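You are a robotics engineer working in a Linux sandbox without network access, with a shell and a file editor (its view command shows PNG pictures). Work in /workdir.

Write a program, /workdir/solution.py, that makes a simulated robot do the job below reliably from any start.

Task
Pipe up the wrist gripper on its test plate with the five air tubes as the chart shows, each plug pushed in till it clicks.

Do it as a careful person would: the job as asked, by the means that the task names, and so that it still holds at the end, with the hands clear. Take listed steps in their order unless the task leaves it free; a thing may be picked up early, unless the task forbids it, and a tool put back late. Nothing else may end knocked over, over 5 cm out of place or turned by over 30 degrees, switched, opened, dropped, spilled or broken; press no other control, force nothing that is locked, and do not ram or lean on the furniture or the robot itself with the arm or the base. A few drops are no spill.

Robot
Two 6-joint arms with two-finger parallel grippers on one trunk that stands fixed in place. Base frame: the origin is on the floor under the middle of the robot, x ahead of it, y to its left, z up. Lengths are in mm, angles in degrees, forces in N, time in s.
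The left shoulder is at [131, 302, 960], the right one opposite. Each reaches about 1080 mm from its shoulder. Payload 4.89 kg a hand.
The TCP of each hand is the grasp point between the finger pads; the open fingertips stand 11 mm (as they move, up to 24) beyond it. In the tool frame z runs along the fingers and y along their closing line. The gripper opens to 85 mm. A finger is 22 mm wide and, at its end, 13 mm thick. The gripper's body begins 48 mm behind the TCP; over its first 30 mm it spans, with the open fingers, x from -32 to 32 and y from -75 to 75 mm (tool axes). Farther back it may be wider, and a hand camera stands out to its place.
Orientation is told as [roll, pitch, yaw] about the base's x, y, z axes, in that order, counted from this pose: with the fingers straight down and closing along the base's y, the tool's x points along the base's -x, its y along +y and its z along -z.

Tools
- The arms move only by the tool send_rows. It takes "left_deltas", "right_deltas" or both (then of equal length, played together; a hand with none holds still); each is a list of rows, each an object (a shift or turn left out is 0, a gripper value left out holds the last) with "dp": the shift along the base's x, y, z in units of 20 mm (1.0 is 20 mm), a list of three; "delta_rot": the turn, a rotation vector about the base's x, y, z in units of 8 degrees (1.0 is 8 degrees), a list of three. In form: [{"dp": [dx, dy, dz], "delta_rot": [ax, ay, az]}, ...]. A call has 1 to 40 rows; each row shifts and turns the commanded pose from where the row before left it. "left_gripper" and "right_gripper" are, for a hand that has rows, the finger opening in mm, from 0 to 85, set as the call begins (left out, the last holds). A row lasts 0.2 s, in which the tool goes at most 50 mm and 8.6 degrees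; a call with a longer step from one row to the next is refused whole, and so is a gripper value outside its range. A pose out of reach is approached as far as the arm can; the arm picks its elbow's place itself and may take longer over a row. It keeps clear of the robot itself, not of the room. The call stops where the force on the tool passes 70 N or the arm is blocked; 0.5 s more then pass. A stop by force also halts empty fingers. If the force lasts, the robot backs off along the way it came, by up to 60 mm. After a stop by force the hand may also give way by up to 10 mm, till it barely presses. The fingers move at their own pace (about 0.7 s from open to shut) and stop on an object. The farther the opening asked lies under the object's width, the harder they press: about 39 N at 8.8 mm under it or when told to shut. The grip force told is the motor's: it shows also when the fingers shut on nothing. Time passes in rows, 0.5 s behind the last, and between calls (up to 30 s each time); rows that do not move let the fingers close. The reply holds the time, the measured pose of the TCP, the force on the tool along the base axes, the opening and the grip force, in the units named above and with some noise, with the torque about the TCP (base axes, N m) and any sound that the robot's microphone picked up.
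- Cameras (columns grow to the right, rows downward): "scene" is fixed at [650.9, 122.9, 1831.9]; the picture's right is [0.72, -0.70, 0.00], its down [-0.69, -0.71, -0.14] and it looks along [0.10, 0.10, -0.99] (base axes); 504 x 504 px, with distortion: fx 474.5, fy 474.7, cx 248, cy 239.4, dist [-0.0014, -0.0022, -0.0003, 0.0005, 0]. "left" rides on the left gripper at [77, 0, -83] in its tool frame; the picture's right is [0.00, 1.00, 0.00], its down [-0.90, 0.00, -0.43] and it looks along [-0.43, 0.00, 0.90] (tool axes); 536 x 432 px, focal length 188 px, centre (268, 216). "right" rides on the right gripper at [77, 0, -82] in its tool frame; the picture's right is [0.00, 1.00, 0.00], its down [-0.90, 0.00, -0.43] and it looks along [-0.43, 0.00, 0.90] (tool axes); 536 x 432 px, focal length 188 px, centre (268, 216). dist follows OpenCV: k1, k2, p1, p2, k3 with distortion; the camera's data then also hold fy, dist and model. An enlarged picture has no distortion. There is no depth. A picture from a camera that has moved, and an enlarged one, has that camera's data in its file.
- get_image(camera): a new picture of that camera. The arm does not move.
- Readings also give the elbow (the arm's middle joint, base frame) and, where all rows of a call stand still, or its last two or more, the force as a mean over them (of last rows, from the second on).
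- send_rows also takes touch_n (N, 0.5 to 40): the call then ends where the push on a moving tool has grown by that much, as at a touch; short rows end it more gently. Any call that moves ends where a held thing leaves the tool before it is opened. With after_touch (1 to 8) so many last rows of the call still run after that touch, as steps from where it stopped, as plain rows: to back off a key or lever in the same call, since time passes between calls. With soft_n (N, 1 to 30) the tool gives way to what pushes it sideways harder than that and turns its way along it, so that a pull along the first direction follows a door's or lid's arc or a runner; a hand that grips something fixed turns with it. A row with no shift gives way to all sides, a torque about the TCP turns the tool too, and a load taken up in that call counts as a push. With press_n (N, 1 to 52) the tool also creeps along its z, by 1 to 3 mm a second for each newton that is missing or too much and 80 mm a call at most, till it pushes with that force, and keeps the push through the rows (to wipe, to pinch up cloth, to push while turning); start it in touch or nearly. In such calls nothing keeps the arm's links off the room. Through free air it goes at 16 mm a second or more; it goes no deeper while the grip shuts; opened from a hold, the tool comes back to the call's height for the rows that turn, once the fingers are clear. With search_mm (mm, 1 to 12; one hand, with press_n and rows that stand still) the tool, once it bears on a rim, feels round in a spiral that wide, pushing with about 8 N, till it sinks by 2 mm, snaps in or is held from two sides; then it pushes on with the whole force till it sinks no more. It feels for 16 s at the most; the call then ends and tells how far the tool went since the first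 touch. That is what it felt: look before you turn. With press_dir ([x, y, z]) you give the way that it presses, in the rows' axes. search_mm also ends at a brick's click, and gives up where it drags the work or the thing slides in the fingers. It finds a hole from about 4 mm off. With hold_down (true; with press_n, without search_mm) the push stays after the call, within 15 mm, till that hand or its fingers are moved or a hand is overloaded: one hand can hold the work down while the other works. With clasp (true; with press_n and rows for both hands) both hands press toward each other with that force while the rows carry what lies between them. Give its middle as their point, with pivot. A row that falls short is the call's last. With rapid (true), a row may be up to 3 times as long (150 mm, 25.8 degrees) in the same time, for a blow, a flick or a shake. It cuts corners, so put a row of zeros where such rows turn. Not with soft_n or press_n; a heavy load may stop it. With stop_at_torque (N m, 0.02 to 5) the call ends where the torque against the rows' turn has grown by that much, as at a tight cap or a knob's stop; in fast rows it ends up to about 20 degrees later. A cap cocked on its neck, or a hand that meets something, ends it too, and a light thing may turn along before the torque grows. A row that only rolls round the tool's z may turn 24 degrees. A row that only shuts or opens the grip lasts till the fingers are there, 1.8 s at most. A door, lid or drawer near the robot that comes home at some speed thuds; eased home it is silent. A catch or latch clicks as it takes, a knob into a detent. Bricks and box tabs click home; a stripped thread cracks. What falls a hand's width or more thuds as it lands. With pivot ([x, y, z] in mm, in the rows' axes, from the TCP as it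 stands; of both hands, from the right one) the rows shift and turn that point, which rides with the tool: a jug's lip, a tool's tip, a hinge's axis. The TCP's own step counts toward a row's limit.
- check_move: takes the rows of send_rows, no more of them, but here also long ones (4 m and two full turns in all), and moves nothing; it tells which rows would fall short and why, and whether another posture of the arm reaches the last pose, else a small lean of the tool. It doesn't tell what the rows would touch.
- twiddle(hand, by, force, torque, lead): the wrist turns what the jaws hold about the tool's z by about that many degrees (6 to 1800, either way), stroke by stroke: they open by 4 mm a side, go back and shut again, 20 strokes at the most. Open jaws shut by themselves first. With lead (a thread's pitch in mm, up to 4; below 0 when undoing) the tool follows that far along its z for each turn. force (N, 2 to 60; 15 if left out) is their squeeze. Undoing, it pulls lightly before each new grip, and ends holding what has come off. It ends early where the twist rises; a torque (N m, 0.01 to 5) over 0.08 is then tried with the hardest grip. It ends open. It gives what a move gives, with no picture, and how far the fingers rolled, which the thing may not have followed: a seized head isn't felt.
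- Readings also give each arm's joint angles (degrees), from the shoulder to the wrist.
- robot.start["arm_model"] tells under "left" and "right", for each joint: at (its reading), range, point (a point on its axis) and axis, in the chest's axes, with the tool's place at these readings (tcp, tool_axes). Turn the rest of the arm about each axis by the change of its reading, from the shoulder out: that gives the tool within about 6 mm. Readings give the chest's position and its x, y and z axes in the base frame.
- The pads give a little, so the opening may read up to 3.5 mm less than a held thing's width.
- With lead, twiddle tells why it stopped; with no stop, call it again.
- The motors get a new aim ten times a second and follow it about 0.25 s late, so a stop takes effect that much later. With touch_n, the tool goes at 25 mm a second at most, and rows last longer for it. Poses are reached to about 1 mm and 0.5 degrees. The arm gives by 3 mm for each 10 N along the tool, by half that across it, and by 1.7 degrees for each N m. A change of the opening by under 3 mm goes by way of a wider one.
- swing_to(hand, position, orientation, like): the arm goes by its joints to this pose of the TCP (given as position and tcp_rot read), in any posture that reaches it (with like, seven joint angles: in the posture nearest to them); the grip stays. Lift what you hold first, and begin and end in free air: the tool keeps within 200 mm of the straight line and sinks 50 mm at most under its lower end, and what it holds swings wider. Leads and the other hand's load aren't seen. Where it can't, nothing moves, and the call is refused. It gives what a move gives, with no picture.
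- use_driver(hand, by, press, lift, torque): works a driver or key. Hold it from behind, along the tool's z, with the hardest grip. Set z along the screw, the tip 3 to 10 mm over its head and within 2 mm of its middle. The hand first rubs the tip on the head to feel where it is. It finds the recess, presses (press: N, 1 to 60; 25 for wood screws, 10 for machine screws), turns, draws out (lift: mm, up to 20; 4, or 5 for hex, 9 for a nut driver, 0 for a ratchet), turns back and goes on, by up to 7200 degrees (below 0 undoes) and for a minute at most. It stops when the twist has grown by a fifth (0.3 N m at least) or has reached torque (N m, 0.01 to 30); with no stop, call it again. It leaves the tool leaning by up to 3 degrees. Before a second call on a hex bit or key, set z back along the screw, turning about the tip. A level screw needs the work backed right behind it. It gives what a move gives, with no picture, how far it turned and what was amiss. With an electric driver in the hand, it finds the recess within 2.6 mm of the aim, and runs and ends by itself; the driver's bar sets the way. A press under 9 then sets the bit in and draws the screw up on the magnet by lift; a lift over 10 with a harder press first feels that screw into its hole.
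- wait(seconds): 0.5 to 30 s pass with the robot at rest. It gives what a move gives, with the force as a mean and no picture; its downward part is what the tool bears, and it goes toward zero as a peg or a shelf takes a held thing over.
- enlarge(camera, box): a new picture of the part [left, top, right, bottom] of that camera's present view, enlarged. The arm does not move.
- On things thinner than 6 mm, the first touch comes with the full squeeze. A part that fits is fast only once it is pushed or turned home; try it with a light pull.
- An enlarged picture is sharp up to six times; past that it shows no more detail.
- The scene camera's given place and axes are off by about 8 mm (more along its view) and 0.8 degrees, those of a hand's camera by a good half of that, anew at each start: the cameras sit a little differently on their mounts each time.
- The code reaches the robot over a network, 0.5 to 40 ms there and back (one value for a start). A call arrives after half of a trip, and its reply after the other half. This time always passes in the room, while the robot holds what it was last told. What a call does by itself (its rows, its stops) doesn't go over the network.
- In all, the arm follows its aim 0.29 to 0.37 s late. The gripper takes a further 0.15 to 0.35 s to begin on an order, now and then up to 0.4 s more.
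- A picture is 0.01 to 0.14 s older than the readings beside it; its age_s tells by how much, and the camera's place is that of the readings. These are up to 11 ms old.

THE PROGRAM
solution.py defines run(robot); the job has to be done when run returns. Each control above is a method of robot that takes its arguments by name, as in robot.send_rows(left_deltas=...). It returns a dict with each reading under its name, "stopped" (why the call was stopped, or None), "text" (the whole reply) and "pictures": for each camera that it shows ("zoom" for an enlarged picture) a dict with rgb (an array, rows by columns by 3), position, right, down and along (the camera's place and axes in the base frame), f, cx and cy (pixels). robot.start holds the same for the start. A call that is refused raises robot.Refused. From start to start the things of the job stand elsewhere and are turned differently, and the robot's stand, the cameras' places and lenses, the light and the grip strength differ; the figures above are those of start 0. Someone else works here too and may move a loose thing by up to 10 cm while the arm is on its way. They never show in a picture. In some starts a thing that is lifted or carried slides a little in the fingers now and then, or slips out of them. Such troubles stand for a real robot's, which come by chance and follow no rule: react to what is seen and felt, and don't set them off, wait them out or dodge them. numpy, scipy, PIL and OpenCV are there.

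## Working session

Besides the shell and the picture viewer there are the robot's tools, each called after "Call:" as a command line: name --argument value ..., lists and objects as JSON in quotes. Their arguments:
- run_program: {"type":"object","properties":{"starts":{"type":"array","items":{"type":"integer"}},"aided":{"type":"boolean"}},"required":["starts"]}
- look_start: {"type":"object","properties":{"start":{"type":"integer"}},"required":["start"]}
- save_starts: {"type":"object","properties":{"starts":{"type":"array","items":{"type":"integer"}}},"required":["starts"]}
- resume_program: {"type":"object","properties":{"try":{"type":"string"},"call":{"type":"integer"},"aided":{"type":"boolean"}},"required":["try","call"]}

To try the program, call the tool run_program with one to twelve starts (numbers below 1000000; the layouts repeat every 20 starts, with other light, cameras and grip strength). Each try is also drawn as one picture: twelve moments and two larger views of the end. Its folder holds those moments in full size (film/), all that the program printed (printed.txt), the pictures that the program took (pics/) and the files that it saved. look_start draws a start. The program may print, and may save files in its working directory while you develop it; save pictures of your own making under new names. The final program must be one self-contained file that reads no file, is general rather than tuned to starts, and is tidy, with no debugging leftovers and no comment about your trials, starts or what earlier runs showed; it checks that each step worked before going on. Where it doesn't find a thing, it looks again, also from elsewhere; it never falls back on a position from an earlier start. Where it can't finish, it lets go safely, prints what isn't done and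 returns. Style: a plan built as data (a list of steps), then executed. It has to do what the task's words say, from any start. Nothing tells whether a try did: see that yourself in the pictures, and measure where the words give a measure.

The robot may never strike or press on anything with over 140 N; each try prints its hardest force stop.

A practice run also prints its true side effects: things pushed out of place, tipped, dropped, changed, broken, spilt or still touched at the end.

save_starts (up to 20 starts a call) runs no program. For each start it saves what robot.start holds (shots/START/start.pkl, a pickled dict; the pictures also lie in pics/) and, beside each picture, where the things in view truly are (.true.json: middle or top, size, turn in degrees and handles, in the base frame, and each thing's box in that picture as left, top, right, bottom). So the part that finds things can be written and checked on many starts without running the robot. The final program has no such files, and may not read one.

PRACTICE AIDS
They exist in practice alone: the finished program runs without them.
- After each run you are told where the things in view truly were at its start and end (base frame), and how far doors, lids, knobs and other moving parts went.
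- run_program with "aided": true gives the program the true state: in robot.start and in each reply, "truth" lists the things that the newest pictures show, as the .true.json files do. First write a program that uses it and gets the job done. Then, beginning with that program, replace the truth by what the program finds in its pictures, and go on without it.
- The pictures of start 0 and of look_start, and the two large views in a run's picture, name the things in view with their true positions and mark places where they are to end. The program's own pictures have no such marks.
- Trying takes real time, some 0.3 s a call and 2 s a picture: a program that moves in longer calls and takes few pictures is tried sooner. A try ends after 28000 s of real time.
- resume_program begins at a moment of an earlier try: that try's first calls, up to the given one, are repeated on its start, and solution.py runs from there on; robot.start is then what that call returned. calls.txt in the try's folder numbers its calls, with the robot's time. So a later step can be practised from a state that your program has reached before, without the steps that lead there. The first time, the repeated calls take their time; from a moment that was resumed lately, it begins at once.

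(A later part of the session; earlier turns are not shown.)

```bash
cd /workdir && cat src/c_rig.py src/d_plug.py
```

```text
def spot_rig(picture):
    """Rough places and headings of the rig in a scene picture, likeliest first, from the look of its top."""
    view = View(picture, picture['position'], np.array([picture[key] for key in ('right', 'down', 'along')]).T)
    tones = cv2.GaussianBlur(np.log(view.rgb + 8), (0, 0), 0.8)
    tones = np.dstack([tones[..., 1], 3 * (tones[..., 2] - tones[..., 0])])  # brightness and blueness
    parts = [((-15, -130), (88, 130), (0.15, -0.4)), ((88, -123), (143, 80), (-0.6, -0.35)),
             ((92, 85), (143, 127), (-0.4, 1.3)), ((143, -23), (165, 7), (-0.9, -0.4)),
             ((143, -98), (165, -68), (-0.9, -0.4))]
    pitch, middle = 5.0, np.array([90.0, 0, RIG['manifold'][1][2]])
    plane = grid(np.arange(350, 1400, pitch), np.arange(-800, 800, pitch), [BENCH_HEIGHT - BENCH + middle[2]])[:, :, 0]
    overhead = cv2.GaussianBlur(sample(tones, view.project(plane)), (0, 0), 1)
    cells = grid(*[np.arange(-175, 176, pitch)] * 2, [0])[:, :, 0]
    found = []
    for yaw in range(-39, 40, 3):
        local = (cells @ turn(0, 0, yaw) + middle)[..., :2]
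        template = np.zeros(local.shape, np.float32)
        for low, high, tone in parts:
            template[((local > low) & (local < high)).all(-1)] = tone
        inside = np.float32((np.abs(local - middle[:2]) < (80, 150)).all(-1))
        score = cv2.matchTemplate(overhead, cv2.GaussianBlur(template, (0, 0), 1), cv2.TM_CCOEFF_NORMED, mask=inside)
        score[~(score < 1)] = 0
        i, j = np.unravel_index(score.argmax(), score.shape)
        found.append((score[i, j], plane[i + len(cells) // 2, j + len(cells) // 2] - turn(0, 0, yaw) @ middle, yaw))
    places = []
    for _, origin, yaw in sorted(found, key=lambda item: -item[0]):
        if all(np.linalg.norm(origin - other[0]) > 100 for other in places):
            places.append((origin, yaw))
    return places


def ring_scores(view, centre, reach, pitch):
    """How much each point near centre, in the plane of the ports' mouths, looks like a bore in a blue ring."""
    offsets = np.arange(-7, 7.01, pitch)
    radius = np.hypot(offsets[None], offsets[:, None])
    template = cv2.GaussianBlur((radius > 4.2).astype(np.float32), (0, 0), 0.5 / pitch)
    plane = centre + grid([0], *[np.arange(-half - 7, half + 7.01, pitch) for half in reach])[0]
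    blueness = view.read(view.rgb[..., 2] - view.rgb[..., 0], plane)
    disc = np.float32(radius < 6.8)
    template = (template - template[disc > 0].mean()) * disc
    mean, square = (cv2.matchTemplate(image, disc, cv2.TM_CCORR) / disc.sum() for image in (blueness, blueness ** 2))
    spread = np.sqrt((np.maximum(square - mean ** 2, 0) + 4) * disc.sum())
    edge = len(offsets) // 2
    scores = cv2.matchTemplate(blueness, template, cv2.TM_CCORR) / spread / np.linalg.norm(template)
    return np.float32(scores), plane[edge:-edge, edge:-edge]


def find_ring(view, port, reach):
    """The pixel of a port's mouth, or None if it doesn't show."""
    scores, plane = ring_scores(view, port, (reach, reach), 0.25)
    if scores.max() < 0.8:
        return None
    weights = np.maximum(scores - scores.max() + 0.04, 0)
    return view.project(np.tensordot(weights, plane, 2) / weights.sum())


def match_ports(view):
    """The shift and turn of the rig's frame that best lays all ports on rings in a view."""
    ports = np.array(list(PORTS.values()))
    marks = np.ones(view.rgb.shape[:2], np.uint8)
    for depth in (-30, 10, 60, 110):
        scores, plane = ring_scores(view, np.array([depth, 0, 0.8 * depth]), (220, 110), 0.5)
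        for u, v in view.project(plane[(scores > 0.82) & (scores == cv2.dilate(scores, np.ones((15, 15))))]):
            cv2.circle(marks, (round(u), round(v)), 0, 0)
    nearness = np.exp(-(cv2.distanceTransform(marks, cv2.DIST_L2, 5) / 7) ** 2)
    shifts = grid(*[np.arange(-half, half + 1, 4) for half in (56, 100, 56)]).reshape(-1, 1, 3)
    best = (0,)
    for yaw in np.arange(-8, 8.1, 2):
        count = view.read(nearness, shifts + ports @ turn(0, 0, yaw).T).sum(1)
        if count.max() > best[0]:
            best = count.max(), shifts[count.argmax(), 0], yaw
    if best[0] < 5.5:
        raise Trouble('the ports are not in sight')
    return best[1:]


def adjust(arm, sightings, rig_too):
    """Fits the camera's mount, and with rig_too the rig's frame, to the rings that were sighted."""
    def errors(x):
        shift, axes = x[6:9] * rig_too, turn(0, 0, x[9] * rig_too)
        misses = [x[:3] / 20, x[3:6] / 2, x[6:] / 100]
        for view, ports, pixels in sightings:
            view.position, view.axes = arm.camera(*arm.frame.from_base(*view.hand), x[:6])
            misses.append((view.project(ports @ axes.T + shift) - pixels).ravel())
        return np.concatenate(misses)

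    fit = least_squares(errors, np.r_[arm.mount, np.zeros(4)], loss='soft_l1', f_scale=0.3)
    arm.mount = fit.x[:6]
    arm.frame.shift(fit.x[6:9] * rig_too, fit.x[9] * rig_too)
    return np.median(np.abs(fit.fun[10:]))


def survey(arm, poses, rig_too):
    """Looks at the ports from several sides to calibrate a hand's camera, and with rig_too to locate the rig."""
    ports, sightings = np.array(list(PORTS.values())), []
    for yaw, tilt, spin, distance in poses:
        axes = attitude(yaw, tilt)
        sight = axes @ turn(0, -15, 0) @ Z
        axes = turn(*sight * spin) @ axes
        target = ports[ports[:, 2] == 0].mean(0) if distance < 200 else ports.mean(0)
        position = target - distance * sight - axes @ arm.CAMERA_PLACE
        if not arm.reaches(position, axes):
            continue
        arm.move(position, axes, rest=2, grip=85)
        view = arm.look(target, 2)
        if rig_too and not sightings:
            arm.frame.shift(*match_ports(view))
            view.position, view.axes = arm.camera(*arm.pose)
        rings = [(port, find_ring(view, port, 16 if len(sightings) < 3 else 6)) for port in ports]
        rings = [ring for ring in rings if ring[1] is not None]
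        if len(rings) >= 2:
            sightings.append((view, *map(np.array, zip(*rings))))
            error = adjust(arm, sightings, rig_too)
    if len(sightings) < 3 or error > 0.5:
        raise Trouble(f'the {arm.name} camera did not get the ports into sight')
    bench = grid(np.arange(-120, -10, 3), np.arange(-250, 250, 3), [BENCH]).reshape(-1, 3)
    pixels = [(view.rgb, view.project(bench), view) for view, _, _ in sightings]
    arm.bench_colour = np.median(np.concatenate([sample(rgb, uv)[view.shows(uv)] for rgb, uv, view in pixels]), 0)


@dataclass
class Plug:
    """A plug's pose: the middle of its barrel's front face, and the heading and rise of its stem."""
    front: np.ndarray
    yaw: float
    pitch: float = 0.0

    @property
    def axes(self):
        return turn(0, 0, self.yaw) @ turn(0, -self.pitch, 0)

    @property
    def vector(self):
        return np.r_[self.front, self.yaw, self.pitch]

    def at(self, along):
        return self.front + along * self.axes[:, 0]

    def moved(self, change):
        return Plug(self.front + change[:3], self.yaw + change[3], self.pitch + change[4])


def plug_filter(yaw, pitch):
    """Weights that respond to a barrel with a tube behind it and nothing of its colour beside or ahead of it."""
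    along, across, _ = (grid(*[np.arange(-42, 42.1, pitch)] * 2, [0])[:, :, 0] @ turn(0, 0, yaw)).T
    along, across = along.T, np.abs(across.T)
    zones = [(1.0, (np.abs(along) < 11) & (across > 2.5) & (across < 6.5)),
             (-0.5, (np.abs(along) < 16) & (across > 11) & (across < 15)),
             (-0.4, (along > 19) & (along < 30) & (across < 5)),
             (-0.2, (along < -22) & (along > -32) & (across > 5) & (across < 9)),
             (0.25, (along < -20) & (along > -38) & (across < 2.5))]
    return np.float32(sum(weight * zone / zone.sum() for weight, zone in zones))


def spot_plugs(views, colour, middle, half, heights, screens):
    """Rough poses of the plugs that all views show around middle, likeliest first. Screens are boxes to ignore."""
    pitch, yaws = 1.5, np.arange(-180, 180, 15)
    filters = [plug_filter(yaw, pitch) for yaw in yaws]
    likeness = [view.likeness(colour) for view in views]
    found = []
    for height in heights:
        plane = grid(*[np.arange(c - h, c + h, pitch) for c, h in zip(middle, half)], [height])[:, :, 0]
        overhead = np.min([view.read(image, plane) * ~view.hidden(plane, screens, 1.5)
                           for view, image in zip(views, likeness)], 0).astype(np.float32)
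        scores = np.array([cv2.filter2D(overhead, -1, kernel, borderType=cv2.BORDER_CONSTANT) for kernel in filters])
        best = scores.max(0)
        for i, j in np.argwhere((best > 0.65) & (best == cv2.dilate(best, np.ones((9, 9))))):
            yaw = float(yaws[scores[:, i, j].argmax()])
            found.append((best[i, j], Plug(plane[i, j] + 13.5 * turn(0, 0, yaw) @ X, yaw)))
    plugs = []
    for _, plug in sorted(found, key=lambda item: -item[0]):
        if all(np.linalg.norm((plug.at(-13) - other.at(-13))[:2]) > 13 for other in plugs):
            plugs.append(plug)
    return plugs


def outline(view, plug, circles, count=70):
    """Points (in the plug's axes) along the outline of a part of a plug, and the picture's outward normals there."""
    angles = np.linspace(0, 2 * np.pi, 48, endpoint=False)
    points = np.concatenate([np.c_[0 * angles + along, radius * np.cos(angles), radius * np.sin(angles)]
                             for along, radius in circles])
    uv = view.project(plug.front + points @ plug.axes.T)
    hull = cv2.convexHull(np.float32(uv), returnPoints=False).ravel()
    hull = np.r_[hull, hull[0]]
    sides = np.diff(uv[hull], axis=0)
    lengths = np.r_[0, np.cumsum(np.linalg.norm(sides, axis=1))]
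    stations = (np.arange(count) + 0.5) / count * lengths[-1]
    normals = unit(sides[np.searchsorted(lengths, stations) - 1] @ [[0, -1], [1, 0]])
    return np.array([np.interp(stations, lengths, points[hull, k]) for k in range(3)]).T, normals


def find_edges(view, colour, plug, reach, held):
    """Where a barrel's colour or a stem's steel ends, within reach mm of its expected outline."""
    points, normals = outline(view, plug, STEM if colour == 'steel' else BARREL)
    if held:  # the pads darken the barrel's flanks, and the barrel hides the stem's root
        seen = points[:, 0] > 9 if colour == 'steel' else np.abs(points[:, 1]) < 6.3
        points, normals = points[seen], normals[seen]
    scale = view.f / ((plug.front - view.position) @ view.axes[:, 2])
    offsets = np.arange(-reach - 1, reach + 1.01, 0.0625)
    uv = view.project(plug.front + points @ plug.axes.T)
    lines = uv[:, None] + scale * offsets[:, None] * normals[:, None]
    like, tones = sample(view.likeness(colour), lines), sample(np.sqrt(cv2.GaussianBlur(view.rgb, (0, 0), 0.8)), lines)
    inner, outer = like[:, 4:-28], like[:, 28:-4]
    drop = inner * (1 - 0.6 * outer) if colour == 'steel' else np.maximum(inner - outer, 0)
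    strength = drop * np.linalg.norm(tones[:, 18:-14] - tones[:, 14:-18], axis=-1)
    peak = (strength * np.exp(-0.5 * (offsets[16:-16] / reach) ** 2)).argmax(1)
    good = drop[np.arange(len(peak)), peak] > 0.33
    return view, points[good], normals[good] / scale, (uv + scale * offsets[16 + peak, None] * normals)[good], len(good)


def fit_plug(plug, views, colour, expected=None):
    """Refines a plug's pose on its outline, and gives the share of the outline that matches.

    A lying plug takes two views. For one that the fingers hold, one view and the expected pose are enough.
    """
    held = expected is not None
    anchor, leeway = (expected, (12, 3, 3, 3, 25)) if held else (plug, (40, 40, 40, 90, 60))
    for reach in (3, 2, 1, 0.5) if held else (6, 4, 3, 2, 1.5, 1):
        edges = [find_edges(view, part, plug, reach, held) for view in views for part in (colour, 'steel')[:1 + held]]

        def misses(change):
            trial = plug.moved(change)
            return [((view.project(trial.front + points @ trial.axes.T) - pixels) * normals).sum(1)
                    for view, points, normals, pixels, _ in edges]

        def errors(change):
            return np.concatenate(misses(change) + [(plug.vector + change - anchor.vector) / leeway / 4])

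        change = least_squares(errors, np.zeros(5), loss='cauchy', f_scale=0.25 * reach).x
        match = min((np.abs(miss) < 0.6 * reach).sum() / edge[-1] for miss, edge in zip(misses(change), edges))
        plug = plug.moved(change)
    return plug, match


def fit_held(expected, view, colour):
    """The pose of a plug between the fingers, even if it has slid or turned there, or None if it is unclear."""
    best = fit_plug(expected, [view], colour, expected)
    if best[1] < 0.85:
        for along, pitch in grid([-5, 0, 5], [-24, -12, 0, 12, 24]).reshape(-1, 2):
            guess = Plug(expected.at(HOLD + along), 0.0, expected.pitch + pitch)
            guess.front = guess.at(-HOLD)
            best = max(best, fit_plug(guess, [view], colour, expected), key=lambda fit: fit[1])
    return best


def heading(yaw):
    return np.stack([np.cos(np.radians(yaw)), np.sin(np.radians(yaw)), 0 * yaw], -1)


def trace_tube(view, colour, plug):
    """Follows the tube from a plug's tail, and gives its course on the bench as points 8 mm apart with headings."""
    point, yaw = view.onto(plug.at(-31), BENCH + TUBE_RADIUS), plug.yaw + 180
    bends, stretch = np.arange(-45, 46, 5.0), np.arange(2, 12.1, 2)[:, None]
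    course, faint = [], 0
    while len(course) < 60 and faint < 3:
        first = point + heading(yaw + bends)[:, None, None] * stretch
        second = first[:, :, -1:] + heading(yaw + bends[:, None] + bends)[:, :, None] * stretch
        score = sum(view.read(view.likeness(colour), leg).mean(-1) for leg in (first, second)) / 2
        best = (score - 0.002 * np.abs(bends[:, None]) - 0.002 * np.abs(bends)).max(1).argmax()
        faint = faint + 1 if score[best].max() < 0.3 else 0
        yaw += bends[best]
        point = point + 8 * heading(yaw)
        course.append(np.r_[point, yaw])
    return np.array(course[:len(course) - faint]).reshape(-1, 4)


def fit_tube(view, colour, point, yaw):
    """The tube's middle and heading next to where it is expected, or None if it isn't there."""
    lines = grid(np.arange(-12, 12.1, 0.5), np.arange(-24, 25, 4)).reshape(-1, 2)
    middles, ahead = point + lines[:, :1] * heading(yaw + 90), heading(yaw + lines[:, 1])
    strips = middles[:, None] + ahead[:, None] * np.arange(-12, 13, 2)[:, None]
    aside = heading(yaw + lines[:, 1] + 90)[:, None]
    score = sum(weight * view.read(view.likeness(colour), strips + offset * aside).mean(1)
                for offset, weight in ((-6, -0.3), (-1.3, 0.4), (0, 0.2), (1.3, 0.4), (6, -0.3)))
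    best = (score - 0.01 * np.abs(lines[:, 0])).argmax()
    return (middles[best], yaw + lines[best, 1]) if score[best] > 0.35 else None


def clutter(views, colours, middle, yaw, along, across):
    """The share that tubes and plugs cover of two strips of the bench, one on each side of a line."""
    half = grid(np.arange(*along, 2), np.arange(*across, 1.5), [0]).reshape(-1, 3)
    points = np.r_[middle[:2], max(middle[2] - 3, BENCH + 3)] + np.r_[half, half * (1, -1, 1)] @ turn(0, 0, yaw).T
    return np.min([np.max([view.read(view.likeness(colour), points) for colour in colours], 0)
                   for view in views], 0).mean()
```

```bash
cd /workdir && cat src/e_job.py; cat dev1.py mk.sh dv.py top2.py
```

```text
# Camera poses for the surveys: heading, tilt, spin about the line of sight, distance.
SURVEYS = {
    'left': [(0, 35, 0, 330), (0, 40, 60, 260), (30, 40, 0, 240), (0, 58, 0, 260), (-30, 40, 0, 240),
             (0, 40, -60, 260), (0, 45, 0, 230), (0, 20, 0, 160), (0, 15, 0, 260)],
    'right': [(10, 45, 0, 300), (35, 40, 0, 250), (20, 45, 50, 290), (20, 58, 0, 250), (20, 45, -50, 290)],
}
# Places from which the left camera overlooks the bench; the first two show all of it.
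LOOKOUTS = np.array([(-135, 260, 320), (-135, -190, 320), (-170, 30, 300), (-110, 380, 360), (-170, -280, 380)], float)

FINGERTIP, FINGER_HALF_WIDTH = 23.6, 11.0
OPENING, TUBE_OPENING = 26.0, 16.0
LOOK_HEIGHT = 85.0
STAND_OFF = 8.0
OVERDRIVE = 8.0  # so far beyond a stop the hand is sent, to push on it with some 25 N


def box_points(low, high):
    return grid(*[np.linspace(a, b, int((b - a) / 9) + 2) for a, b in zip(low, high)]).reshape(-1, 3)


# The hand's bulk in tool axes: fingers, knuckles, links, body, connector and camera.
HAND = np.concatenate([box_points(*box) for box in (
    ((-11, -26, -13), (11, 26, FINGERTIP)), ((-13, -46, -36), (13, 46, -13)), ((-14, -76, -95), (14, 76, -36)),
    ((-38, -40, -160), (38, 40, -50)), ((-57, -25, -120), (-35, 25, -85)), ((62, -22, -117), (97, 22, -84)))])


@dataclass
class Grasp:
    arm: Arm
    position: np.ndarray
    axes: np.ndarray
    lean: float


def is_near(point, others, distance):
    return any(np.linalg.norm((point - other)[:2]) < distance for other in others)


class Job:
    def __init__(self, robot):
        self.robot, self.frame = robot, Frame()
        self.left, self.right = (Arm(robot, name, self.frame) for name in ('left', 'right'))
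        self.arms = [self.left]  # those whose cameras are calibrated
        self.entered = {}  # port: the colour of the plug that sticks in it
        self.clicked = set()
        self.last_seen = {}  # colour: place

    # Getting one's bearings

    def locate_rig(self):
        picture = self.robot.start['pictures']['scene']
        for attempt in range(4):
            places = spot_rig(picture)
            self.frame.origin, yaw = places[min(max(attempt - 1, 0), len(places) - 1)]
            self.frame.axes = turn(0, 0, yaw)
            self.right.park()
            try:
                self.left.mount = np.zeros(6)
                return survey(self.left, SURVEYS['left'], rig_too=True)
            except Trouble as trouble:
                print(f'Looking for the rig again: {trouble}.')
                self.left.park()
                picture = self.robot.get_image(camera='scene')['pictures']['scene']
        raise Trouble('the rig was not found')

    def calibrate_right(self):
        self.left.park()
        survey(self.right, SURVEYS['right'], rig_too=False)
        self.right.park()
        self.arms.append(self.right)

    def plugged_boxes(self, colour=None):
        return [(PORTS[port] - (32, 7, 7), PORTS[port] + (0, 7, 7))
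                for port, other in self.entered.items() if colour in (None, other)]

    def is_clear(self, position, axes):
        return not within(position + HAND @ axes.T, [*RIG.values(), *BEYOND, *self.plugged_boxes()], 3.0).any()

    # Finding plugs

    def overlook(self, lookout):
        axes = attitude(tilt=8)
        self.left.travel(lookout - axes @ Arm.CAMERA_PLACE, axes, rest=1, grip=85)
        return self.left.look(np.array([lookout[0] + 120, lookout[1], BENCH]), 1.5)

    def loose_plugs(self, view, colour):
        screens = [*RIG.values(), *BEYOND, *self.plugged_boxes(colour)]
        return spot_plugs([view], colour, (0, view.position[1]), (240, 330), [BENCH + RADIUS], screens)

    def search(self, colour, phantoms):
        """Overlooks the bench from one place after another until it sees loose plugs of a colour."""
        side = self.last_seen.get(colour, self.left.aim[0])[1]
        views = []
        for lookout in sorted(LOOKOUTS[:2], key=lambda place: abs(place[1] - side)) + list(LOOKOUTS[2:]):
            views.append(self.overlook(lookout))
            plugs = [plug for plug in self.loose_plugs(views[-1], colour) if not is_near(plug.front, phantoms, 15)]
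            if plugs:
                self.last_seen[colour] = plugs[0].front
                return plugs, views[-1:]
        return [], views

    def close_views(self, plug, axes):
        """Two views of a plug from close above it, the second from where the hand goes down."""
        arm, above = self.left, plug.at(HOLD) + (0, 0, LOOK_HEIGHT + 18)
        aside = sorted((above + 100 * side * axes[:, 1] + (0, 0, 25) for side in (1, -1)),
                       key=lambda place: abs(abs(place[1]) - 250))
        aside = [place for place in aside if self.is_clear(place, axes) and arm.reaches(place, axes)]
        arm.travel(aside[0] if aside else above + axes @ (70, 0, -30), axes, rest=1, grip=OPENING)
        first = arm.look(plug.at(HOLD), 2.5)
        arm.move(above, rest=1)
        return [first, arm.look(plug.at(HOLD), 2.5)]

    def measure(self, views, plug, colour):
        """The exact pose of the plug that was spotted, or None if there is none."""
        heights = BENCH + RADIUS + np.arange(0, 31, 6)
        guesses = spot_plugs(views, colour, plug.at(HOLD)[:2], (50, 50), heights, self.plugged_boxes(colour))
        for guess in sorted(guesses, key=lambda guess: np.linalg.norm(guess.front - plug.front)):
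            fitted, match = fit_plug(guess, views, colour)
            if match > 0.55 and np.linalg.norm((fitted.at(HOLD) - plug.at(HOLD))[:2]) < 28:
                fitted.front[2] += max(0, BENCH + RADIUS - fitted.at(HOLD)[2])
                return fitted
        return None

    # Taking hold

    def barrel_grasp(self, plug, leans=(0, 8, 15)):
        """The most upright way for the left hand to take a plug by its barrel, or None."""
        for lean in leans:
            tilt = np.radians(plug.pitch + lean)
            axes = attitude(plug.yaw, plug.pitch + lean)
            room = plug.at(HOLD)[2] - BENCH - 0.8 - FINGER_HALF_WIDTH * abs(np.sin(tilt))
            position = plug.at(HOLD) - max(17.5, FINGERTIP - room / np.cos(tilt)) * axes[:, 2]
            if self.is_clear(position, axes) and self.left.reaches(position + (0, 0, LOOK_HEIGHT), axes):
                return Grasp(self.left, position, axes, lean)
        return None

    def tube_grasp(self, arm, point, yaw):
        """A way to pinch a tube that lies on the bench, or None."""
        for lean in (0, 7):
            axes = attitude((yaw + 90) % 180 - 90, lean)
            position = np.r_[point[:2], BENCH + 0.5 + 0.12 * lean] - FINGERTIP * axes[:, 2]
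            if self.is_clear(position, axes) and arm.reaches(position + (0, 0, LOOK_HEIGHT), axes):
                return Grasp(arm, position, axes, lean)
        return None

    def take(self, grasp, opening, widths):
        """Goes down by feel, shuts the fingers, and checks by their gap that they hold the right thing."""
        arm, hover = grasp.arm, grasp.position + (0, 0, 18)
        arm.move(hover + (0, 0, 30), grasp.axes, grip=opening)
        arm.move(hover, step=15, rest=1)
        arm.settle_at(hover, 0.7)
        arm.nudge(-18 * Z, step=5, touch_n=8)
        short = arm.pose[0][2] - grasp.position[2]
        if short > 2.5:
            raise Trouble('the fingers met something on the way down')
        if abs(short) > 0.4:
            arm.nudge(-short * Z)
        if not widths[0] < arm.grip(0) < widths[1]:
            raise Trouble(f'the fingers shut to {arm.width} mm')

    def let_go(self, arm, opening=OPENING):
        if arm.width < opening - 2:
            arm.grip(opening)
        if arm.aim[0][2] < CLEAR_HEIGHT:
            arm.move([*arm.aim[0][:2], CLEAR_HEIGHT], step=30)

    def pulls(self, colour, course, view):
        """Ways to drag a tube's loose end to a free place: cost, index of the pinch in its course, and goal."""
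        others = [other for other in COLOURS if other != colour]
        anchors = [PORTS[port] - 30 * X for port, other in self.entered.items() if other == colour]
        end, found = course[0, :3] - 39 * heading(course[0, 3]), []
        for index in range(2, min(len(course) - 1, 22), 2):
            point, yaw = course[index, :3], course[index, 3]
            if abs(yaw - course[0, 3]) > 70:
                break
            crowding = clutter([view], COLOURS, point, yaw, (-14, 15), (7, 24))
            bearing = np.degrees(np.arctan2(*(point - end)[1::-1]))
            for swerve, distance in grid(np.arange(-75, 76, 15), np.arange(50, 231, 30)).reshape(-1, 2):
                goal = point + distance * heading(bearing + swerve)
                back = unit(end - goal)
                plug = Plug(goal + np.linalg.norm(point - end) * back, np.degrees(np.arctan2(back[1], back[0])))
                tracks = np.r_[np.linspace(point, goal, 12), np.linspace(end, plug.at(15), 12)[4:]]
                if (within(goal, [WORK_AREA]) and within(plug.front, [HANDY_AREA])
                        and not within(tracks, [RIG['plate']], 10).any() and not within(plug.at(HOLD), [RIG['plate']], 45)
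                        and not within(np.r_[tracks, [goal]] + 25 * Z, self.plugged_boxes(), 25).any()
                        and all(np.linalg.norm(goal - at) < np.linalg.norm(point - at) + 25 for at in anchors)):
                    landing = clutter([view], others, plug.front, plug.yaw, (-34, 20), (0, 34))
                    cost = 1500 * crowding + 1000 * landing + 0.4 * abs(swerve) - 2 * index
                    found.append((cost + 0.4 * abs(plug.front[0] + 10) + 0.1 * distance, index, goal, plug))
        return sorted(found, key=lambda pull: pull[0])

    def drag(self, colour, courses, view, failed):
        """Pinches a tube and pulls its plug, which can't be taken where it lies, to a free place."""
        options = sorted(((*pull, course) for course in courses if len(course) > 3
                          for pull in self.pulls(colour, course, view)), key=lambda option: option[0])
        for _, index, goal, plug, course in options[:150]:
            point, yaw = course[index, :3], course[index, 3]
            if is_near(point, failed, 12) or not self.barrel_grasp(plug, leans=(0, 8)):
                continue
            twist = turn(0, 0, (plug.yaw - np.degrees(np.arctan2(*(course[0] - course[index])[1::-1])) + 180) % 360 - 180)
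            grasps = [grasp for grasp in (self.tube_grasp(arm, point, yaw) for arm in self.arms) if grasp
                      and self.is_clear(goal + 30 * Z, twist @ grasp.axes)
                      and grasp.arm.reaches(goal + CLEAR_HEIGHT * Z, twist @ grasp.axes)]
            if grasps:
                break
        else:
            return False
        failed.append(point)
        grasp = min(grasps, key=lambda grasp: grasp.lean)
        arm = grasp.arm
        if arm is self.right:
            self.left.park()
        try:
            arm.travel(grasp.position + LOOK_HEIGHT * Z, grasp.axes, rest=1, grip=TUBE_OPENING)
            found = fit_tube(arm.look(point, 2.5), colour, point, yaw)
            grasp = found and self.tube_grasp(arm, *found)
            if not grasp:
                raise Trouble('the tube is no longer there')
            self.take(grasp, TUBE_OPENING, (0.8, 5.5))
            arm.nudge(8 * Z)
            arm.move(np.r_[goal[:2], arm.aim[0][2]], twist @ grasp.axes, step=15)
            arm.nudge(-6 * Z)
            self.last_seen[colour] = plug.front
        finally:
            self.let_go(arm, TUBE_OPENING)
            if arm is self.right:
                arm.park()
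        return True

    def fetch(self, colour):
        """Ends with a plug of this colour in the left hand, and gives its pose as it was taken."""
        others = [other for other in COLOURS if other != colour]
        phantoms, cramped, failed, tolerance = [], [], [], 0.03
        for _ in range(10):
            plugs, views = self.search(colour, phantoms)
            options = [(grasp.lean + 300 * clutter(views, others, plug.front, plug.yaw, (-30, 14), (0, 28))
                        + 0.02 * abs(plug.front[1]), plug, grasp) for plug in plugs
                       for grasp in [self.barrel_grasp(plug)] if grasp and not is_near(plug.front, cramped, 15)]
            try:
                if not options:
                    if self.drag(colour, [trace_tube(views[0], colour, plug) for plug in plugs], views[0], failed):
                        phantoms.clear()
                    else:
                        tolerance += 0.06
                    cramped.clear()
                    continue
                _, spotted, grasp = min(options, key=lambda option: option[0])
                views = self.close_views(spotted, grasp.axes)
                plug = self.measure(views, spotted, colour)
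                (cramped if plug else phantoms).append(spotted.front)
                grasp = plug and self.barrel_grasp(plug)
                if grasp and self.crowding(views, plug, colour) < tolerance:
                    self.take(grasp, OPENING, (12, 15.2))
                    return plug
            except Trouble as trouble:
                print(f'Taking the {colour} tube: {trouble}.')
                self.let_go(self.left)
        raise Trouble(f'no {colour} plug could be taken')

    def crowding(self, views, plug, colour):
        others = [other for other in COLOURS if other != colour]
        return (clutter(views, COLOURS, plug.at(HOLD), plug.yaw, (-12, 13), (10.5, 27))
                + clutter(views, others, plug.at(HOLD) + 8 * Z, plug.yaw, (-12, 30), (0, 8)))

    # Plugging in

    def carry(self, position, axes=None, step=25, **options):
        arrived = self.left.move(position, axes, step=step, **options)
        if self.left.width < 11 or 'left the tool' in (self.left.reply['stopped'] or ''):
            raise Trouble('the plug slipped out of the fingers')
        if not arrived:
            raise Trouble('the hand was stopped on its way')

    @staticmethod
    def hand_pose(held, tip):
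        """The hand's pose that lays a held plug level along the ports, its stem's tip at a point."""
        return tip - turn(0, held.pitch, 0) @ held.at(STEM_LENGTH), attitude(tilt=-held.pitch)

    def bring(self, held, port):
        """Carries a plug round the rig to the front of a port."""
        position, axes = self.hand_pose(held, PORTS[port] - STAND_OFF * X)
        here = self.left.pose[0]
        height = position[2] + 25
        self.carry(here + 45 * Z, step=15)
        self.carry((min(here[0], -65), here[1], max(height, here[2] + 45)), axes)
        self.carry((-65, position[1], height))
        self.carry(position + 25 * Z)
        self.carry(position, step=5, touch_n=12)

    def check_hold(self, held, colour):
        """Measures how the plug sits between the fingers now (hand axes: forward, left, up)."""
        arm = self.left
        view = arm.look(arm.pose[0] + arm.pose[1] @ DOWN @ held.at(-6), 6)
        view.position, view.axes = arm.camera(np.zeros(3), DOWN)
        fitted, match = fit_held(held, view, colour)
        return Plug(fitted.front * (1, 0, 1), 0.0, fitted.pitch) if match > 0.5 else None

    def enter(self, held, colour, port):
        """Lines the plug up with a port and puts its stem in. Gives the hand's place at which the stem entered."""
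        arm, mouth = self.left, PORTS[port]
        for attempt in range(3):
            for _ in range(3):
                held, before = self.check_hold(held, colour), held
                if held is None or not -24 < held.pitch < 14 or not arm.reaches(*self.hand_pose(held, mouth + 25 * X)):
                    raise Trouble('the plug has slid too far in the fingers')
                if np.linalg.norm(held.at(STEM_LENGTH) - before.at(STEM_LENGTH)) < 3:
                    break
                self.carry(*self.hand_pose(held, mouth - STAND_OFF * X), step=5)
            position, axes = self.hand_pose(held, mouth)
            self.carry(position - 3 * X, axes, step=5, rest=1)
            arm.settle_at(position - 3 * X)
            self.carry(arm.aim[0] + 8 * X, step=2, rest=1)
            if attempt and (arm.pose[0] - position)[0] < 2:
                arm.nudge(-6 * X, step=2)
                arm.nudge(0 * X, rest=4, press_n=4, press_dir=list(self.frame.axes[:, 0]), search_mm=5)
                arm.move(arm.aim[0] + (arm.aim[1] - axes) @ DOWN @ held.at(STEM_LENGTH), axes)
            if (arm.pose[0] - position)[0] >= 2:
                return position
            self.carry(arm.aim[0] + (position[0] - STAND_OFF - arm.aim[0][0]) * X, step=3)
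            self.carry(position - STAND_OFF * X, axes)
        raise Trouble('the stem did not find the bore')

    def push(self, port, depth):
        """Pushes along the port till the hand is sent to depth, listens for the click, and eases off."""
        arm = self.left
        arm.nudge((depth - arm.aim[0][0]) * X, step=2, rest=2)
        if arm.heard_click:
            self.clicked.add(port)
        arm.nudge((arm.pose[0][0] - 0.5 - arm.aim[0][0]) * X, step=3)
        self.let_go(arm)

    def lay_down(self, side):
        """Lays the plug in the left hand on the bench beside the rig."""
        arm, axes = self.left, attitude(50 * side)
        here = arm.aim[0]
        if here[2] < 0.8 * PORTS['P'][2] + 40 and abs(here[1]) < 150:
            arm.move(here + (-5, 0, 25), step=10)
        spot = np.array([-70, 200 * side, BENCH + FINGERTIP + 3])
        arm.move((spot[0], here[1], arm.aim[0][2]), step=25)
        arm.move(spot + 35 * Z, axes, step=25)
        arm.move(spot, step=5, touch_n=5)

    def seat_gaps(self, ports):
        """How far the barrels in these ports stand off their mouths; None for one that doesn't show."""
        middle = np.mean([PORTS[port] for port in ports], 0) - 15 * X
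        views = []
        for side in (1, -1):
            self.left.travel(np.array([middle[0] - 10, middle[1] + 50 * side, middle[2] + 120]), DOWN, rest=1, grip=85)
            views.append(self.left.look(middle, 2.5 if len(ports) == 1 else 1.5))
        gaps = {}
        for port in ports:
            fits = [fit_plug(Plug(PORTS[port] - gap * X, 0.0), views, self.entered[port]) for gap in (0, 8)]
            plug, match = max(fits, key=lambda fit: fit[1])
            offset = PORTS[port] - plug.front
            gaps[port] = offset[0] if match > 0.35 and np.linalg.norm(offset[1:]) < 4 else None
        return gaps

    def press_home(self, port):
        """Pushes a plug that sticks in its port home by its tail, with the fingers nearly shut round the tube."""
        arm, gap = self.left, self.seat_gaps([port])[port]
        if gap is None or gap > STEM_LENGTH:
            del self.entered[port]
            raise Trouble('the plug is not in its port')
        home = PORTS[port] + (-29.2 - FINGER_HALF_WIDTH, 0, 17.5)
        start = home - (gap + 4) * X
        arm.travel(start + 30 * Z, DOWN, grip=20)
        arm.move(start, step=5, touch_n=10)
        arm.settle_at(start, 0.7)
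        arm.grip(9)
        self.push(port, home[0] + OVERDRIVE + 3)
        if port not in self.clicked:
            gap = self.seat_gaps([port])[port]
            if gap is None or gap > 0.7:
                raise Trouble('the plug did not click')
            self.clicked.add(port)

    def connect(self, colour, port):
        if port not in self.entered:
            plug = self.fetch(colour)
            position, axes = self.left.pose
            forward, _, up = (axes @ DOWN).T @ plug.axes[:, 0]
            held = Plug((axes @ DOWN).T @ (plug.front - position) * (1, 0, 1), 0.0, np.degrees(np.arctan2(up, forward)))
            try:
                self.bring(held, port)
                position = self.enter(held, colour, port)
            except Trouble:
                if self.left.width > 11:
                    self.lay_down(np.sign(plug.front[1]))
                raise
            self.entered[port] = colour
            self.push(port, position[0] + STEM_LENGTH + OVERDRIVE)
        if port not in self.clicked:
            self.press_home(port)

    def check_all(self):
        for height in {PORTS[port][2] for port in self.entered}:
            print(self.seat_gaps([port for port in self.entered if PORTS[port][2] == height]))


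def run(robot):
    job = Job(robot)
    job.locate_rig()
    job.calibrate_right()
    for colour, port in PLAN:
        for _ in range(3):
            try:
                job.connect(colour, port)
                break
            except Trouble as trouble:
                print(f'{colour} to {port}: {trouble}')
                job.let_go(job.left)
    job.check_all()
    job.left.park()


# ---------------- development wrapper
import pickle, time
np.set_printoptions(precision=1, suppress=True, linewidth=200)
STATE = {'n': 0, 'truth': [], 't': 0}
_print = print
LOG = open('log.txt', 'w')
def log(*a): _print(*a, file=LOG, flush=True)
def print(*a): _print(f"[{STATE['t']:.0f}s n{STATE['n']}]", *a); log('!!', *a)
def true_plugs(frame, colour, yaw=None):
    out = []
    for t in STATE['truth']:
        if t['name'] == colour + ' tube plug':
            y = t['yaw'] + 90 - turn_vector(frame.axes)[2]
            if yaw is not None and abs((y - yaw + 180) % 360 - 180) > 90: y += 180
            p = Plug(frame.axes.T @ (np.array(t['centre'], float) - frame.origin), (y + 180) % 360 - 180, t['tilt'] - 90)
            p.front = p.at(8); out.append(p)
    return out
def save(kind, **data):
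    STATE['n'] += 1
    def pack(v):
        if isinstance(v, View): return dict(rgb=v.rgb.astype(np.uint8), f=v.f, cx=v.centre[0], cy=v.centre[1], position=v.position, axes=v.axes, bench=v.bench_colour)
        if isinstance(v, Plug): return dict(front=v.front, yaw=v.yaw, pitch=v.pitch)
        if isinstance(v, list): return [pack(x) for x in v]
        return v
    job = STATE['job']
    data['truth'] = {c: pack(true_plugs(job.frame, c)) for c in COLOURS}
    data['entered'] = dict(job.entered)
    pickle.dump({k: pack(v) for k, v in data.items()}, open(f"{STATE['n']:03d}_{kind}.pkl", 'wb'))
    return STATE['n']
def fmt(p): return 'None' if p is None else f'({p.front[0]:.1f},{p.front[1]:.1f},{p.front[2]:.1f}) y{p.yaw:.0f} p{p.pitch:.1f}'
def short(ps): return ' '.join(f'({p.front[0]:.0f},{p.front[1]:.0f},{p.front[2]:.0f},y{p.yaw:.0f})' for p in ps)
class Spy:
    def __init__(s, robot): s.r = robot; s.start = robot.start; s.Refused = robot.Refused; STATE['calls'] = 0
    def __getattr__(s, name):
        def call(**kw):
            rep = getattr(s.r, name)(**kw); STATE['calls'] += 1
            if 'truth' in rep and rep.get('pictures'): STATE['truth'] = rep['truth']
            if 't' in rep: STATE['t'] = rep['t']
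            if rep.get('stopped'): log('      STOP', STATE['t'], 'call', STATE['calls'], rep['stopped'][:110])
            for line in rep['text'].split('\n'):
                if 'heard' in line and 'snap' not in line: log('      ', line)
            return rep
        return call
def hook(cls, name):
    def deco(f):
        old = getattr(cls, name); setattr(cls, name, lambda *a, **k: f(old, *a, **k))
    return deco
def ghook(name):
    def deco(f):
        old = globals()[name]; globals()[name] = lambda *a, **k: f(old, *a, **k)
    return deco
@hook(Job, '__init__')
def _(old, s, robot): STATE['job'] = s; old(s, robot)
@hook(Job, 'calibrate_right')
def _(old, s):
    old(s); log('rig', s.frame.origin, turn_vector(s.frame.axes), 'mounts', s.left.mount, s.right.mount, s.left.bench_colour, s.right.bench_colour, 't', STATE['t'])
    pickle.dump((s.frame.origin, s.frame.axes, s.left.mount, s.right.mount, s.left.bench_colour, s.right.bench_colour), open('calib.pkl', 'wb'))
@hook(Job, 'connect')
def _(old, s, colour, port): STATE['colour'] = colour; log(colour, port, 't', STATE['t'], 'call', STATE['calls']); old(s, colour, port)
@hook(Job, 'loose_plugs')
def _(old, s, view, colour):
    est = old(s, view, colour); n = save('over', view=view, colour=colour, ests=est)
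    tr = [p for p in true_plugs(s.frame, colour) if all(np.linalg.norm(p.front - PORTS[k]) > 20 for k in s.entered)]
    log('  ', n, 'over', short(est), '| true', short(tr))
    return est
@hook(Job, 'measure')
def _(old, s, views, plug, colour):
    est = old(s, views, plug, colour)
    tr = min(true_plugs(s.frame, colour, (est or plug).yaw), key=lambda p: np.linalg.norm(p.front - plug.front), default=None)
    n = save('close', views=views, colour=colour, plug=plug, est=est, true=tr)
    log('  ', n, 'close', fmt(est), '| true', fmt(tr), 'crowd %.3f' % s.crowding(views, est, colour) if est else '')
    return est
@hook(Job, 'take')
def _(old, s, g, *a):
    try: old(s, g, *a)
    finally: log('      take', g.arm.name, 'lean', g.lean, 'at', g.position, 'err', g.arm.pose[0] - g.position, 'w', g.arm.width)
@hook(Job, 'drag')
def _(old, s, colour, *a):
    log('      drag', [len(c) for c in a[0]]); r = old(s, colour, *a); log('      dragged', r, s.last_seen.get(colour)); return r
@ghook('fit_tube')
def _(old, view, colour, point, yaw):
    r = old(view, colour, point, yaw); n = save('tube', view=view, colour=colour, point=point, yaw=yaw); log('  ', n, 'tube', point, round(yaw), r); return r
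@ghook('fit_held')
def _(old, held, view, colour):
    est, match = old(held, view, colour)
    job = STATE['job']; position, axes = job.left.pose; up = axes @ DOWN
    p = min(true_plugs(job.frame, colour), key=lambda p: np.linalg.norm(p.at(-8) - position - 18 * axes[:, 2]), default=None); tr = None
    if p is not None:
        tr = Plug(up.T @ (p.at(-8) - position), 0, p.pitch - np.degrees(np.arcsin(up[2, 0]))); tr.front = tr.at(8)
    n = save('held', view=view, colour=colour, held=held, true=tr, est=est, pose=job.left.pose, tag='', local=True)
    log('  ', n, 'held', fmt(held), '| est', fmt(est), '%.2f' % match, '| true', fmt(tr), 'w', job.left.width)
    return est, match
@hook(Arm, 'nudge')
def _(old, s, offset, **k):
    r = old(s, offset, **k)
    if k.get('step') == 2 and k.get('rest') == 2: log('      pushed', s.pose[0], s.force, s.heard_click)
    if 'search_mm' in k: print('search', s.pose[0], s.force)
    return r
@hook(Arm, 'move')
def _(old, s, *a, **k):
    r = old(s, *a, **k)
    if k.get('step') == 2 and k.get('rest') == 1: log('      entered', s.pose[0] - s.aim[0], s.force)
    if not r and not s.reply['stopped'] and 'search_mm' not in k: log('      SHORT', s.name, a[0], s.pose[0])
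    return r
@hook(Job, 'seat_gaps')
def _(old, s, ports):
    STATE['views'] = []; r = old(s, ports); n = save('seat', views=STATE['views'], colour='', ports=ports)
    log('  ', n, 'gaps', {k: None if v is None else round(float(v), 1) for k, v in r.items()}); return r
@hook(Arm, 'look')
def _(old, s, *a):
    v = old(s, *a); STATE.setdefault('views', []).append(v); del STATE['views'][:-2]; return v
real_run = run
def run(robot):
    t = time.time(); real_run(Spy(robot)); _print('clicked', len(STATE['job'].clicked), 'real', round(time.time() - t), 'cpu', round(time.process_time()))
cd /workdir; cat src/[a-e]_*.py > core.py; cat core.py $1 > solution.py; python3 -c "import solution"
from core import *
import pickle,glob,sys
from mont import mont
np.set_printoptions(precision=1,suppress=True,linewidth=200)
def V(d): return View(d,d['position'],d['axes'],d['bench'])
def P(d): return None if d is None else Plug(np.array(d['front']),d['yaw'],d['pitch'])
def load(f): return pickle.load(open(f,'rb'))
def fmt(p): return 'None' if p is None else f'({p.front[0]:.1f},{p.front[1]:.1f},{p.front[2]:.1f}) y{p.yaw:.0f} p{p.pitch:.1f}'
def topview(v,xr=(-240,240),yr=(-420,500),res=1.2,z=-28,tag=''):
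    pl=grid(np.arange(xr[1],xr[0],-res),np.arange(yr[1],yr[0],-res),[z])[:,:,0]
    im=np.ascontiguousarray(v.read(v.rgb,pl).astype(np.uint8));cv2.putText(im,tag,(2,12),0,0.4,(255,0,255));return im
def draw(v,plugs,circles=(BARREL,STEM),sc=1):
    im=cv2.resize(v.rgb.astype(np.uint8),None,fx=sc,fy=sc,interpolation=cv2.INTER_CUBIC)
    for p,col in zip(plugs,[(255,0,255),(255,255,255),(0,255,0),(255,128,0)]*9):
        if p is None: continue
        for c in circles:
            for u,w in v.project(p.front+outline(v,p,c,50)[0]@p.axes.T): cv2.circle(im,(int(round((u+.5)*sc-.5)),int(round((w+.5)*sc-.5))),0,col)
    return im
if __name__=='__main__':
    ims=[]
    for f in sys.argv[2:]:
        f=glob.glob(f'runs/{sys.argv[1]}*/{int(f):03d}_*.pkl')[0];d=load(f);tag=f.split('/')[-1]+' '+d['colour']
        if 'over' in f:
            v=V(d['view']);y=v.position[1];ims.append(topview(v,yr=(y-320,y+320),tag=tag))
        else:
            for v in d.get('views') or [d['view']]:
                im=np.ascontiguousarray(draw(V(v),[P(d.get('est'))])[::-1,::-1]);cv2.putText(im,tag,(2,12),0,0.4,(255,0,255));ims.append(im)
    mont(ims,'v/a.png',3,1,rot=False)
from dv import *
ims=[]
for a in sys.argv[1:]:
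    r,ns=a.split(':')
    for n in ns.split(','):
        f=glob.glob(f'runs/{r.replace("/","*start")}/{int(n):03d}_*.pkl')[0];d=load(f);tag=f[5:-4]+' '+d['colour']
        if 'over' in f:
            v=V(d['view']);y=v.position[1];im=topview(v,yr=(y-320,y+320),xr=(-240,230),res=1.6,tag=tag)
            for p in d.get('ests',[]):
                p=P(p);cv2.circle(im,(int((y+320-p.front[1])/1.6),int((230-p.front[0])/1.6)),3,(255,0,255))
            ims.append(im)
        else:
            for v in (d.get('views') or [d['view']])[-2:]:
                im=cv2.resize(np.ascontiguousarray(draw(V(v),[P(d.get('est'))])[::-1,::-1]),(400,322),interpolation=cv2.INTER_AREA);cv2.putText(im,tag,(2,12),0,0.4,(255,0,255));ims.append(im)
mont(ims,'v/a.png',4,1,rot=False)
```

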